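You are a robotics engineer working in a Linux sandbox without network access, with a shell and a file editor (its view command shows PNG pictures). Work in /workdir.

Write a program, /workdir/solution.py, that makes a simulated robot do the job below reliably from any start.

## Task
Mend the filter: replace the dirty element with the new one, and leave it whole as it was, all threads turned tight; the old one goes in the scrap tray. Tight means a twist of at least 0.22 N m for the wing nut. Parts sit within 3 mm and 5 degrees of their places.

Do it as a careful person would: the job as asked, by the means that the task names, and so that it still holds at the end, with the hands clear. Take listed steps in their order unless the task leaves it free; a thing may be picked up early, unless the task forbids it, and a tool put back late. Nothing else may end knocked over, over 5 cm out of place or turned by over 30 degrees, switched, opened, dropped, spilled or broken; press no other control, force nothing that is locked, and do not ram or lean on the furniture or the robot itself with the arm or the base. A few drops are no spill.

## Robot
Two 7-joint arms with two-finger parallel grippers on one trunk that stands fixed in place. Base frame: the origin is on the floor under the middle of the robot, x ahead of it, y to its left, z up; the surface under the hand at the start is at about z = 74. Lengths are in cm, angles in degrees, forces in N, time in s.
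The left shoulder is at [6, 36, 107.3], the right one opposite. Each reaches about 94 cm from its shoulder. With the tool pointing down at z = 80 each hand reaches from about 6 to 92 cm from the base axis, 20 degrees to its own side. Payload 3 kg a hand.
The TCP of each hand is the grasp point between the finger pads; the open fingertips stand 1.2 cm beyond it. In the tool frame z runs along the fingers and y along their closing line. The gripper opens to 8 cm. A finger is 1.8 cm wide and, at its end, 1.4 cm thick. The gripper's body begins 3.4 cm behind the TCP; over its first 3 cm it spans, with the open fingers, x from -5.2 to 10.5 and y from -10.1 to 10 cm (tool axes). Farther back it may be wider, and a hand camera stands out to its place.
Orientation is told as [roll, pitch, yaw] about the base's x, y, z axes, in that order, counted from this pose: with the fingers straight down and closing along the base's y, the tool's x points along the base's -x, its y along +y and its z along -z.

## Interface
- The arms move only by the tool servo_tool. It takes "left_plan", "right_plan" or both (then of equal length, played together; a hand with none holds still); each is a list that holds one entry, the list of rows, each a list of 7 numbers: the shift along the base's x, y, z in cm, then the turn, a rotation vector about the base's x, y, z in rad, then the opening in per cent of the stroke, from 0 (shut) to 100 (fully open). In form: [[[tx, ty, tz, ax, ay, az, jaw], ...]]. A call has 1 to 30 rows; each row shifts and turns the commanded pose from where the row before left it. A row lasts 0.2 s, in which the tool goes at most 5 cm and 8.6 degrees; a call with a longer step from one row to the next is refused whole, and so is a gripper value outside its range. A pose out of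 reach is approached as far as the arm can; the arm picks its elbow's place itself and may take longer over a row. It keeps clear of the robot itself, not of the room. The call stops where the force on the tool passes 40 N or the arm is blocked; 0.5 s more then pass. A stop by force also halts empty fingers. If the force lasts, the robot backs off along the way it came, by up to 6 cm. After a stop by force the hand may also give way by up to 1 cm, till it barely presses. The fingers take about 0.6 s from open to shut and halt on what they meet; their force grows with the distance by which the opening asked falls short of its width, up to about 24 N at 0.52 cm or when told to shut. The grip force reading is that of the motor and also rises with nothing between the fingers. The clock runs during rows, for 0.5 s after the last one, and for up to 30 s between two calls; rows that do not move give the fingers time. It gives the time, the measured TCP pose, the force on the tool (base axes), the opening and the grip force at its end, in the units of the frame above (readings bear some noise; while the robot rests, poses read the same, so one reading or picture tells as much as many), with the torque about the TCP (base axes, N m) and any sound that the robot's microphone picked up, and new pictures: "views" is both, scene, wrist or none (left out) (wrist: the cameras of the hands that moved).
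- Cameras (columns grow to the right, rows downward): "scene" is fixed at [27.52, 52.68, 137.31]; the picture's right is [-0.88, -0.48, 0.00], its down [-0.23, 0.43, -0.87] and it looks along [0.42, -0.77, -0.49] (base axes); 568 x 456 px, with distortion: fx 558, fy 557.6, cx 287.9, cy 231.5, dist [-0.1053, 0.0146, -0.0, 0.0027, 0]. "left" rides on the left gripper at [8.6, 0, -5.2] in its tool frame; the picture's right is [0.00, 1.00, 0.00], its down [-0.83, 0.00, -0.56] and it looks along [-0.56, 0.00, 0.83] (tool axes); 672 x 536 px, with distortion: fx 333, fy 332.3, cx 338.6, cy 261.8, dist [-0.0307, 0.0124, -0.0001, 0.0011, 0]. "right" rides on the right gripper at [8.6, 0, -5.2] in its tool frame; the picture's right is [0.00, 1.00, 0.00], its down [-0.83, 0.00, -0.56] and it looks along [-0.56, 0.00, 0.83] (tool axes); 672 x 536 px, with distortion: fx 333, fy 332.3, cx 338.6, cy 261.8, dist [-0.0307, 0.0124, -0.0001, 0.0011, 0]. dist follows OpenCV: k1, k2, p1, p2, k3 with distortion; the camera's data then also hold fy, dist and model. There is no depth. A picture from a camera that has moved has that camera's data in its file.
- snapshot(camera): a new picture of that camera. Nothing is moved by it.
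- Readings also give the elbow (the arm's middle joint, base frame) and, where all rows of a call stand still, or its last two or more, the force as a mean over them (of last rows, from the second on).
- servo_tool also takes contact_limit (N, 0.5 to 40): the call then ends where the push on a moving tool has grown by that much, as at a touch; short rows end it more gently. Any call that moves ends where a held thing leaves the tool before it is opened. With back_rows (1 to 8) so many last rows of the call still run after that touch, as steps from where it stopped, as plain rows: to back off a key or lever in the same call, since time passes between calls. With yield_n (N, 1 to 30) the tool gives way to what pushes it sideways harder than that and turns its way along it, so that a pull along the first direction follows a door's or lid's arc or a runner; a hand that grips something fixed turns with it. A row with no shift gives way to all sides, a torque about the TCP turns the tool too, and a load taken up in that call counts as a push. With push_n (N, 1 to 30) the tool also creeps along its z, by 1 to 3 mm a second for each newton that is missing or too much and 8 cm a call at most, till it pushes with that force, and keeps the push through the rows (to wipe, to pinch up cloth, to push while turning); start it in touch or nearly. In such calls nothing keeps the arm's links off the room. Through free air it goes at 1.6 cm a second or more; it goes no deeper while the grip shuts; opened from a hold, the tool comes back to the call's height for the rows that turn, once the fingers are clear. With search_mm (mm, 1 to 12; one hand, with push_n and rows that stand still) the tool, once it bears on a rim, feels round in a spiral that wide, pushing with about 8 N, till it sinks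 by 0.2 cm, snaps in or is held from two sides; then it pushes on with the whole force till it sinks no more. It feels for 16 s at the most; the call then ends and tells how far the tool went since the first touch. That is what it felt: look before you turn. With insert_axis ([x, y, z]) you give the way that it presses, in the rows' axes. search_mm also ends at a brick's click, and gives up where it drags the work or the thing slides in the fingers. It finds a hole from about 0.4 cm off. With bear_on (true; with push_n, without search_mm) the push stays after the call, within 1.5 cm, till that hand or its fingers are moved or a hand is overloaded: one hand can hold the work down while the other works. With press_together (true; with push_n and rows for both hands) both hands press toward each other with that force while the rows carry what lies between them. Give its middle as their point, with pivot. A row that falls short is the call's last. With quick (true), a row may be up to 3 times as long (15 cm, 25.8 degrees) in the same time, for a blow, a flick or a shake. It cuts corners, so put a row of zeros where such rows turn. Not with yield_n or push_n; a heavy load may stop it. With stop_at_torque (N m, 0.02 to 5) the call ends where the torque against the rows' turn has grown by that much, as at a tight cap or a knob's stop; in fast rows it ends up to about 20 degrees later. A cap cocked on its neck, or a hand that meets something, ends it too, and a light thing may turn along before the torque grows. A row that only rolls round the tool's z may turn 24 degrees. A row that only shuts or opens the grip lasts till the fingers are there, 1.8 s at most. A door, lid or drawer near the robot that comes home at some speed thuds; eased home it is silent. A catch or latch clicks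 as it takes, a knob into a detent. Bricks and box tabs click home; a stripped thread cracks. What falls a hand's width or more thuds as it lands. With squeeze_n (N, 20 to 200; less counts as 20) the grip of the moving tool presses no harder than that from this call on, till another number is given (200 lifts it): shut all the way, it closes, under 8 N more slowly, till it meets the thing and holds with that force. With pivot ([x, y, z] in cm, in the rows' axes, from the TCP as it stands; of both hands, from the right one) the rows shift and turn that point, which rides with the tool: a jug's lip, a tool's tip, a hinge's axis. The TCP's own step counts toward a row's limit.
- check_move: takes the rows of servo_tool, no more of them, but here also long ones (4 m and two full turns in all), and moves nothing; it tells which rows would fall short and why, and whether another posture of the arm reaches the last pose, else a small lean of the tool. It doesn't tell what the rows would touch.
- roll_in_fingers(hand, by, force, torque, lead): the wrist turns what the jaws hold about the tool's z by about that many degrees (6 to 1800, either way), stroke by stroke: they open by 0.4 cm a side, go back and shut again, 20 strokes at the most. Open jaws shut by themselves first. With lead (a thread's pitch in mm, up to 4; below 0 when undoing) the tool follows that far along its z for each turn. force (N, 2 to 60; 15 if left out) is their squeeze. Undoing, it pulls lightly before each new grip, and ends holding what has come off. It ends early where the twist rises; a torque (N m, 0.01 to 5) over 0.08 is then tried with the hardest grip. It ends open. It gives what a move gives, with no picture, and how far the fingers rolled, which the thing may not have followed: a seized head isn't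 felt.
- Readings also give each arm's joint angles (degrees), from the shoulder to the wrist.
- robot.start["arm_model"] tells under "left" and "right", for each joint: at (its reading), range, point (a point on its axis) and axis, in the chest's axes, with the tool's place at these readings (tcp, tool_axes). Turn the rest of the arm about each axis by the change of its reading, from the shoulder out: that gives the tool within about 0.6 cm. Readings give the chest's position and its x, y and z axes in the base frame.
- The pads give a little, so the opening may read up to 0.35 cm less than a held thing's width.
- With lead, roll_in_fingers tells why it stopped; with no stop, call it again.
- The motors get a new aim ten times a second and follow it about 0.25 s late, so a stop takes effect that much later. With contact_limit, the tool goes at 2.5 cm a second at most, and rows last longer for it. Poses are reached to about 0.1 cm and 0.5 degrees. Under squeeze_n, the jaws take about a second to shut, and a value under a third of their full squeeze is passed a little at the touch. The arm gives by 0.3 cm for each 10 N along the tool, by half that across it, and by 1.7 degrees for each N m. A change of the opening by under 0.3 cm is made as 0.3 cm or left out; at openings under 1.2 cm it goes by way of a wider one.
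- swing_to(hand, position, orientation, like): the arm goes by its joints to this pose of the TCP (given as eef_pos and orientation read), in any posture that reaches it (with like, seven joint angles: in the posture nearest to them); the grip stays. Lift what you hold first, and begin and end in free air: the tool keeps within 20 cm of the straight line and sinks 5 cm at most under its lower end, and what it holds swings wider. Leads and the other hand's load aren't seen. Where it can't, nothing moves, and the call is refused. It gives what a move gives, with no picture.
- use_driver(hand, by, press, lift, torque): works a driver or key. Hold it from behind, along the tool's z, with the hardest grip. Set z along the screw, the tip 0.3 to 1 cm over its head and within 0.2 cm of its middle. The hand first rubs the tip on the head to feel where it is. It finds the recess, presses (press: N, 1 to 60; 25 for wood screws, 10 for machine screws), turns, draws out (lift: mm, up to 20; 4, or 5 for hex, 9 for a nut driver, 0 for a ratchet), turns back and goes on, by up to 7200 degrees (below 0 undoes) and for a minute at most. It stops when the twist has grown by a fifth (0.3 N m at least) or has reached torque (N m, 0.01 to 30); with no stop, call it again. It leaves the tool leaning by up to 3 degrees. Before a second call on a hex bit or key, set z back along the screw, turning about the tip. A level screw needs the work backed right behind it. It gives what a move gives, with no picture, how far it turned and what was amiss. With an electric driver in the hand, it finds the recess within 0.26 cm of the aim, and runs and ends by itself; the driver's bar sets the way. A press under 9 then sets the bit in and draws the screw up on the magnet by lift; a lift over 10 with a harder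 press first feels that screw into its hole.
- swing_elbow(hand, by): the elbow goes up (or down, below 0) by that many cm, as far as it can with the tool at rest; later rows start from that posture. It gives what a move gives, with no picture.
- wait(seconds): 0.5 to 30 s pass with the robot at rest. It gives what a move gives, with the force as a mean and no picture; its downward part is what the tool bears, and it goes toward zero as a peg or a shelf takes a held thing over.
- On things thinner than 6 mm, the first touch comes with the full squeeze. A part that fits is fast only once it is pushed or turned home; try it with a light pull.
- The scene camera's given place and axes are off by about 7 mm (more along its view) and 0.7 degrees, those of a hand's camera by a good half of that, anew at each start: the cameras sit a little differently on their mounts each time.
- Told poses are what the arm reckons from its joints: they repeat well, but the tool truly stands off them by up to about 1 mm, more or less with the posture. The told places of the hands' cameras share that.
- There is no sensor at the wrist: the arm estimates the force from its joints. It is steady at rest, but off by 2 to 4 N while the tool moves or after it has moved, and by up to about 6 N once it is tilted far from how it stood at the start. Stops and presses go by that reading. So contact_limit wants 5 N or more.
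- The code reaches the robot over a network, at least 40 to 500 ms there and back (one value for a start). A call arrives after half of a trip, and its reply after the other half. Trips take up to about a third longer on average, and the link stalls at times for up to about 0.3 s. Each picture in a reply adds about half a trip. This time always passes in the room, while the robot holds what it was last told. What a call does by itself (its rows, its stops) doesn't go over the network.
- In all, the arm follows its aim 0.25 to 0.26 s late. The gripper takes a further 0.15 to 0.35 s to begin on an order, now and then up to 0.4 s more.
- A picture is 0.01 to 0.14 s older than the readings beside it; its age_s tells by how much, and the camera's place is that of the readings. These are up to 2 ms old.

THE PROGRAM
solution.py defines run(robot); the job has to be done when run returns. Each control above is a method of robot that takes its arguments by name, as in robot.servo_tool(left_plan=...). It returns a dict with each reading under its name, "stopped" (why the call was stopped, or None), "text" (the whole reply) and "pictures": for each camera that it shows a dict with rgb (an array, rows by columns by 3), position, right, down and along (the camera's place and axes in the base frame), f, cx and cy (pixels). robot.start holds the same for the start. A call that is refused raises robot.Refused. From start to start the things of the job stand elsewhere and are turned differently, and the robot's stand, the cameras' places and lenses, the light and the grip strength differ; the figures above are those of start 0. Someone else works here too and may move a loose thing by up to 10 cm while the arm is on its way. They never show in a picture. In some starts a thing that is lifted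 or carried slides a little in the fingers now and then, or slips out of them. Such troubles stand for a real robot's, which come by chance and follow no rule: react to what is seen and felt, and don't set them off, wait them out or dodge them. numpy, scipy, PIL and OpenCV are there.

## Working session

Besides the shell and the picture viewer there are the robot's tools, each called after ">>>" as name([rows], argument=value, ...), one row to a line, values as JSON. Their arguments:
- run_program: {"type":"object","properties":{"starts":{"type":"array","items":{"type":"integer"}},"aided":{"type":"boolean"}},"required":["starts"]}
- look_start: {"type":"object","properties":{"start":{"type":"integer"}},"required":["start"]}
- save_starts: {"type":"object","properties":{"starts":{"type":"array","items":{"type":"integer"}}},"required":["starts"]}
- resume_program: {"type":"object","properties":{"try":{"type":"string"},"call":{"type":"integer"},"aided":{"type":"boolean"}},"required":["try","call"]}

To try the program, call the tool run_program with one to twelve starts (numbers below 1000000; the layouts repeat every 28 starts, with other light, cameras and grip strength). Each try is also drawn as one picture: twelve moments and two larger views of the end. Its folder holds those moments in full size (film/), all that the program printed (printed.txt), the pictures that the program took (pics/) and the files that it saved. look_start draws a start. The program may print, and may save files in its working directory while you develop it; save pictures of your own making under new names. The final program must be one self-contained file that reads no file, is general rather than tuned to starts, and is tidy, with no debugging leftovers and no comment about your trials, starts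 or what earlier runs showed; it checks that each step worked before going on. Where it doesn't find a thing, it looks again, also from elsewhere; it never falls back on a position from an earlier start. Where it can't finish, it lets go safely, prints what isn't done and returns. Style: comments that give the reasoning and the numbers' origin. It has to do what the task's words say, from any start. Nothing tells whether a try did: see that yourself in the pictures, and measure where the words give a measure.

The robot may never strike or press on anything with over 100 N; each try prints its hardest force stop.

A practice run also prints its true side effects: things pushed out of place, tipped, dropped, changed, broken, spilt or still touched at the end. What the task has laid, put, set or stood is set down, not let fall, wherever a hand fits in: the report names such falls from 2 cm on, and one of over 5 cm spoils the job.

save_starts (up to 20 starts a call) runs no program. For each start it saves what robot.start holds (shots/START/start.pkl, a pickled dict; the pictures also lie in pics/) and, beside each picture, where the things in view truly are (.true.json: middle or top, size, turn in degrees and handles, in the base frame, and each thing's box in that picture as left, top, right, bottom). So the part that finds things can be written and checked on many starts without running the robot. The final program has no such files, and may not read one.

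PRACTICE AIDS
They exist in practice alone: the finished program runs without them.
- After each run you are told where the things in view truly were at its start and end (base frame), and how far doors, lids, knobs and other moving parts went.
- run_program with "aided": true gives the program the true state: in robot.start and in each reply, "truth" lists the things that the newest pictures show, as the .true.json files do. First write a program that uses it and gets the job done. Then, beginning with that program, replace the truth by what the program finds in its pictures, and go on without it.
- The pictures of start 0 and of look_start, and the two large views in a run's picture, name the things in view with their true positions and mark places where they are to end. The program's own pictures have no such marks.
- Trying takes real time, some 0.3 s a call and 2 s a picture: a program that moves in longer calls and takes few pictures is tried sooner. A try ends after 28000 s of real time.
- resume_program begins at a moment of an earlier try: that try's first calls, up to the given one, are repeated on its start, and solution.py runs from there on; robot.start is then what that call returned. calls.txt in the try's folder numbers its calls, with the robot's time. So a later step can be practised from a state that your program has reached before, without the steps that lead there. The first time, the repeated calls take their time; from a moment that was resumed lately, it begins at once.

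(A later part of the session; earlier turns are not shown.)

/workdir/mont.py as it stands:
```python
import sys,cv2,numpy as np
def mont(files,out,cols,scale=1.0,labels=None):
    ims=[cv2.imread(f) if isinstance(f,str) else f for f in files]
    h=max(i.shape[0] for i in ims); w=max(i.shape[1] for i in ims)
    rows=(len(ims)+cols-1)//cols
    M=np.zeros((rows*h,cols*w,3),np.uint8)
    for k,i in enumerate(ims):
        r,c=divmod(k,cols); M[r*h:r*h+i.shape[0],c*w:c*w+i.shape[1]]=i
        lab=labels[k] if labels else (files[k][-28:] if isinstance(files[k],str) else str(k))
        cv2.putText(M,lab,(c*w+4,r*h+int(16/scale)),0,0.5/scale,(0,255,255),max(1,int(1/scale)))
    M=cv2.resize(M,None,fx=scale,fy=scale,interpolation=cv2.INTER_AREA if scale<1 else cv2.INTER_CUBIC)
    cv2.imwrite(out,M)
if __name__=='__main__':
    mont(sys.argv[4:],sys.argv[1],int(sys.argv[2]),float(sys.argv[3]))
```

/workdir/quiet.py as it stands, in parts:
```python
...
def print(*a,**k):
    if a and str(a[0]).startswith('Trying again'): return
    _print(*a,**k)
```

View /workdir/v/a.png

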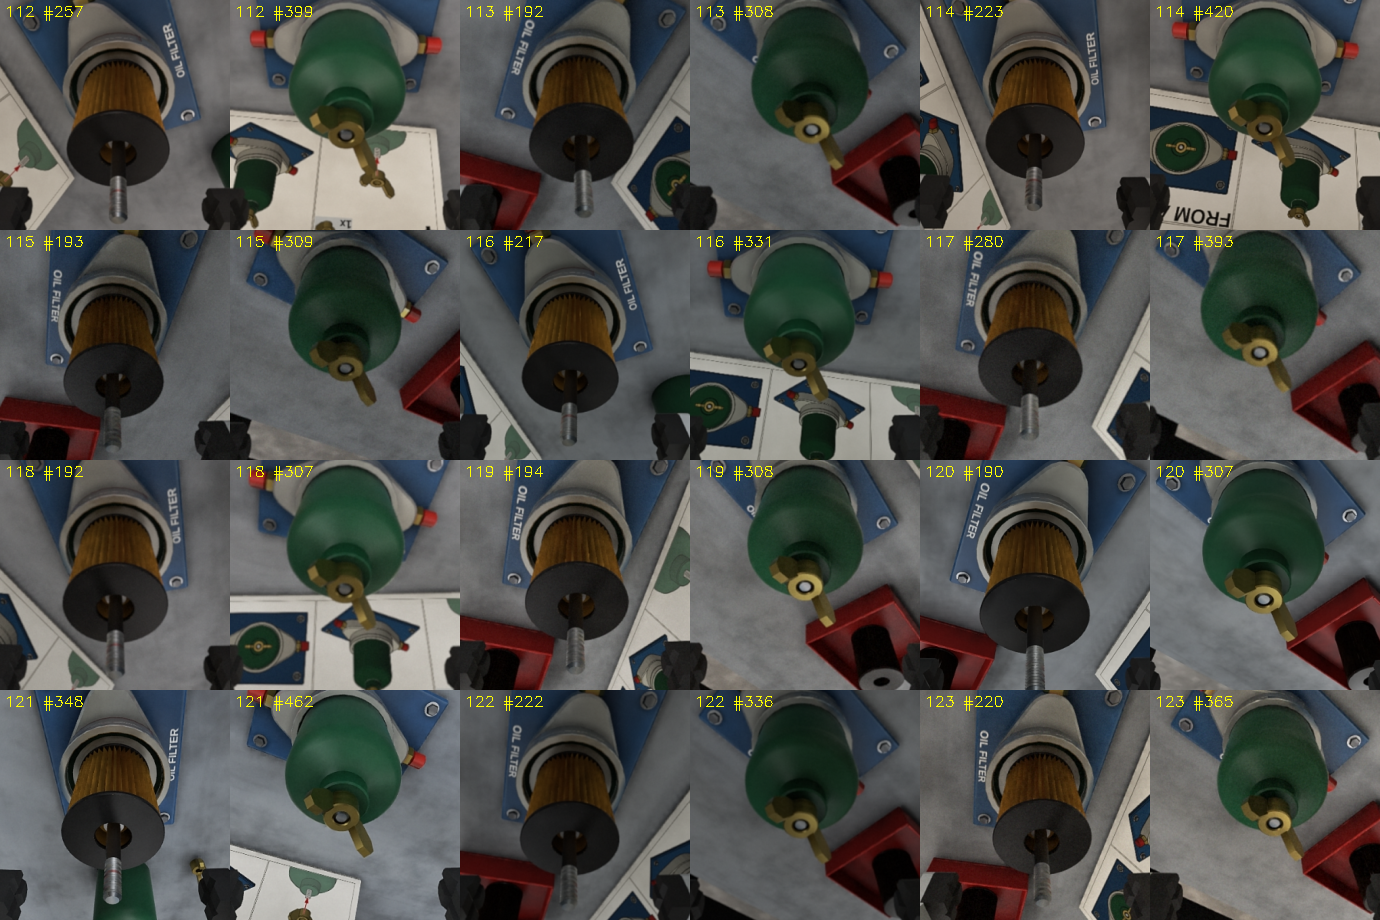

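>>> run_program(starts=[124,125,126,127,228,329,430,531,632,733,834,935])

```text
start 124: the program ran to its end; ended at 649 s after 361 calls; force stops 0; side effects: none; picture: runs/045_start124/film.png
truly, at the start (base frame, cm): new element middle [45.2, 17.9, 77.6], turned 47.0 degrees; filter bowl middle [57.0, -5.0, 83.3], turned -90.0 degrees; wing nut middle [57.0, -5.0, 89.4], turned -90.0 degrees; scrap tray top [52.0, -28.0, 74.4], turned -90.0 degrees; scrap tray middle [52.0, -28.0, 75.7], turned -90.0 degrees; leaflet middle [80.3, -14.2, 87.3], turned -93.0 degrees
truly, at the end (base frame, cm): new element middle [57.1, -5.0, 82.0], turned 16.0 degrees; filter bowl middle [57.0, -5.1, 83.3], turned -92.0 degrees; wing nut middle [57.0, -5.0, 89.4], turned 54.0 degrees; dirty element middle [52.0, -27.8, 78.0], turned -110.0 degrees; scrap tray top [52.0, -28.0, 74.4], turned -90.0 degrees
Trying again: the bowl slipped.
Trying again: the wing nut is not where it was.
Trying again: the wing nut slipped.

start 125: the program ran to its end; ended at 518 s after 271 calls; force stops 0; side effects: none; picture: runs/045_start125/film.png
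truly, at the start (base frame, cm): new element middle [54.7, 2.2, 77.6], turned 140.0 degrees; filter bowl middle [67.0, 0.0, 83.3], turned -90.0 degrees; wing nut middle [67.0, 0.0, 89.4], turned -90.0 degrees; scrap tray top [62.0, -23.0, 74.4], turned -90.0 degrees; scrap tray middle [62.0, -23.0, 75.7], turned -90.0 degrees
truly, at the end (base frame, cm): new element middle [67.0, 0.0, 82.0], turned 128.0 degrees; filter bowl middle [67.0, 0.0, 83.3], turned -97.0 degrees; wing nut middle [67.0, 0.0, 89.4], turned -133.0 degrees; dirty element middle [62.1, -23.0, 78.0], turned -116.0 degrees; scrap tray top [62.0, -23.0, 74.4], turned -90.0 degrees

start 126: the program ran to its end; ended at 870 s after 535 calls; force stops 2, the hardest at 58 N; side effects: none; picture: runs/045_start126/film.png
truly, at the start (base frame, cm): new element middle [64.9, 22.0, 77.6], turned -15.0 degrees; filter bowl middle [72.0, 5.0, 83.3], turned -90.0 degrees; wing nut middle [72.0, 5.0, 89.4], turned -90.0 degrees; scrap tray top [67.0, -18.0, 74.4], turned -90.0 degrees; scrap tray middle [67.0, -18.0, 75.7], turned -90.0 degrees
truly, at the end (base frame, cm): filter bowl middle [72.1, 5.0, 83.3], turned -94.0 degrees; wing nut middle [72.0, 5.0, 89.4], turned 84.0 degrees; dirty element middle [67.0, -17.9, 78.0], turned -131.0 degrees; scrap tray top [67.0, -18.0, 74.4], turned -90.0 degrees
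Trying again: the wing nut slipped.
Trying again: the fingers did not get hold of the wing nut.
Trying again: the fingers did not get hold of the wing nut.
Trying again: the dirty element slipped.

start 127: the program ran to its end; ended at 458 s after 268 calls; force stops 0; side effects: none; picture: runs/045_start127/film.png
truly, at the start (base frame, cm): new element middle [54.2, 18.3, 77.6], turned 111.0 degrees; filter bowl middle [62.0, 0.0, 83.3], turned -90.0 degrees; wing nut middle [62.0, 0.0, 89.4], turned -90.0 degrees; scrap tray top [57.0, -23.0, 74.4], turned -90.0 degrees; leaflet middle [88.5, 12.3, 87.3], turned -103.0 degrees; scrap tray middle [57.0, -23.0, 75.7], turned -90.0 degrees
truly, at the end (base frame, cm): new element middle [62.1, 0.0, 82.0], turned 97.0 degrees; filter bowl middle [62.0, 0.0, 83.3], turned -86.0 degrees; wing nut middle [62.0, 0.0, 89.4], turned -121.0 degrees; dirty element middle [57.0, -23.0, 78.0], turned -102.0 degrees; scrap tray top [57.0, -23.0, 74.4], turned -90.0 degrees

start 228: the program ran to its end; ended at 489 s after 294 calls; force stops 0; side effects: none; picture: runs/045_start228/film.png
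truly, at the start (base frame, cm): new element middle [70.8, 9.1, 77.6], turned -48.0 degrees; filter bowl middle [67.0, -10.0, 83.3], turned -90.0 degrees; wing nut middle [67.0, -10.0, 89.4], turned -90.0 degrees; scrap tray top [62.0, -33.0, 74.4], turned -90.0 degrees; scrap tray middle [62.0, -33.0, 75.7], turned -90.0 degrees
truly, at the end (base frame, cm): new element middle [67.0, -10.0, 82.0], turned -69.0 degrees; filter bowl middle [67.0, -9.9, 83.3], turned -84.0 degrees; wing nut middle [67.0, -10.0, 89.4], turned -135.0 degrees; dirty element middle [62.0, -33.0, 78.0], turned -110.0 degrees; scrap tray top [62.0, -33.0, 74.4], turned -90.0 degrees

start 329: the program ran to its end; ended at 460 s after 269 calls; force stops 0; side effects: none; picture: runs/045_start329/film.png
truly, at the start (base frame, cm): new element middle [66.1, 34.0, 77.6], turned -101.0 degrees; filter bowl middle [67.0, 10.0, 83.3], turned -90.0 degrees; wing nut middle [67.0, 10.0, 89.4], turned -90.0 degrees; scrap tray top [62.0, -13.0, 74.4], turned -90.0 degrees; scrap tray middle [62.0, -13.0, 75.7], turned -90.0 degrees
truly, at the end (base frame, cm): filter bowl middle [67.0, 10.0, 83.3], turned -78.0 degrees; wing nut middle [67.0, 10.0, 89.4], turned -88.0 degrees; dirty element middle [62.1, -13.0, 78.0], turned -104.0 degrees; scrap tray top [62.0, -13.0, 74.4], turned -90.0 degrees

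start 430: the program ran to its end; ended at 500 s after 270 calls; force stops 0; side effects: none; picture: runs/045_start430/film.png
truly, at the start (base frame, cm): new element middle [67.6, 23.4, 77.6], turned 99.0 degrees; filter bowl middle [57.0, 5.0, 83.3], turned -90.0 degrees; wing nut middle [57.0, 5.0, 89.4], turned -90.0 degrees; scrap tray top [52.0, -18.0, 74.4], turned -90.0 degrees; scrap tray middle [52.0, -18.0, 75.7], turned -90.0 degrees; leaflet middle [78.6, -3.7, 87.3], turned -97.0 degrees
truly, at the end (base frame, cm): filter bowl middle [57.0, 5.0, 83.3], turned -88.0 degrees; wing nut middle [57.0, 5.0, 89.4], turned -104.0 degrees; dirty element middle [52.0, -18.1, 78.0], turned -107.0 degrees; scrap tray top [52.0, -18.0, 74.4], turned -90.0 degrees

start 531: the program ran to its end; ended at 651 s after 396 calls; force stops 0; side effects: none; picture: runs/045_start531/film.png
truly, at the start (base frame, cm): new element middle [36.5, 28.3, 77.6], turned 51.0 degrees; filter bowl middle [57.0, 10.0, 83.3], turned -90.0 degrees; wing nut middle [57.0, 10.0, 89.4], turned -90.0 degrees; scrap tray top [52.0, -13.0, 74.4], turned -90.0 degrees; scrap tray middle [52.0, -13.0, 75.7], turned -90.0 degrees; leaflet middle [75.8, 4.0, 87.3], turned -88.0 degrees
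truly, at the end (base frame, cm): filter bowl middle [57.0, 10.0, 83.3], turned -88.0 degrees; wing nut middle [57.0, 10.0, 89.4], turned -92.0 degrees; dirty element middle [52.0, -13.0, 78.0], turned -116.0 degrees; scrap tray top [52.0, -13.0, 74.4], turned -90.0 degrees
Trying again: the wing nut slipped.
Trying again: the wing nut slipped.

start 632: the program ran to its end; ended at 641 s after 296 calls; force stops 0; side effects: none; picture: runs/045_start632/film.png
truly, at the start (base frame, cm): new element middle [50.9, 28.0, 77.6], turned 75.0 degrees; filter bowl middle [62.0, 5.0, 83.3], turned -90.0 degrees; wing nut middle [62.0, 5.0, 89.4], turned -90.0 degrees; scrap tray top [57.0, -18.0, 74.4], turned -90.0 degrees; scrap tray middle [57.0, -18.0, 75.7], turned -90.0 degrees
truly, at the end (base frame, cm): filter bowl middle [62.1, 5.0, 83.3], turned -86.0 degrees; dirty element middle [57.0, -18.0, 78.0], turned -103.0 degrees; scrap tray top [57.0, -18.0, 74.4], turned -90.0 degrees
Trying again: the bowl slipped.

start 733: the program ran to its end; ended at 538 s after 271 calls; force stops 0; side effects: none; picture: runs/045_start733/film.png
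truly, at the start (base frame, cm): new element middle [41.0, 16.1, 77.6], turned -155.0 degrees; filter bowl middle [57.0, 10.0, 83.3], turned -90.0 degrees; wing nut middle [57.0, 10.0, 89.4], turned -90.0 degrees; scrap tray top [52.0, -13.0, 74.4], turned -90.0 degrees; scrap tray middle [52.0, -13.0, 75.7], turned -90.0 degrees
truly, at the end (base frame, cm): filter bowl middle [57.0, 10.1, 83.3], turned -83.0 degrees; dirty element middle [52.0, -13.1, 78.0], turned -106.0 degrees; scrap tray top [52.0, -13.0, 74.4], turned -90.0 degrees

start 834: the program ran to its end; ended at 606 s after 299 calls; force stops 0; side effects: none; picture: runs/045_start834/film.png
truly, at the start (base frame, cm): new element middle [55.8, 32.7, 77.6], turned -172.0 degrees; filter bowl middle [67.0, 5.0, 83.3], turned -90.0 degrees; wing nut middle [67.0, 5.0, 89.4], turned -90.0 degrees; scrap tray top [62.0, -18.0, 74.4], turned -90.0 degrees; scrap tray middle [62.0, -18.0, 75.7], turned -90.0 degrees
truly, at the end (base frame, cm): new element middle [67.0, 5.0, 82.0], turned 159.0 degrees; filter bowl middle [67.1, 5.0, 83.3], turned -97.0 degrees; wing nut middle [67.0, 5.0, 89.4], turned -123.0 degrees; dirty element middle [62.0, -17.9, 78.0], turned -111.0 degrees; scrap tray top [62.0, -18.0, 74.4], turned -90.0 degrees
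Trying again: the new element is not where it was.

start 935: the program ran to its end; ended at 460 s after 269 calls; force stops 0; side effects: none; picture: runs/045_start935/film.png
truly, at the start (base frame, cm): new element middle [53.9, 17.4, 77.6], turned -107.0 degrees; filter bowl middle [57.0, 0.0, 83.3], turned -90.0 degrees; wing nut middle [57.0, 0.0, 89.4], turned -90.0 degrees; scrap tray top [52.0, -23.0, 74.4], turned -90.0 degrees; leaflet middle [76.3, -1.0, 87.3], turned -87.0 degrees; scrap tray middle [52.0, -23.0, 75.7], turned -90.0 degrees
truly, at the end (base frame, cm): filter bowl middle [57.0, 0.0, 83.3], turned -87.0 degrees; wing nut middle [57.0, 0.0, 89.4], turned -99.0 degrees; dirty element middle [52.0, -23.1, 78.0], turned -107.0 degrees; scrap tray top [52.0, -23.0, 74.4], turned -90.0 degrees
```

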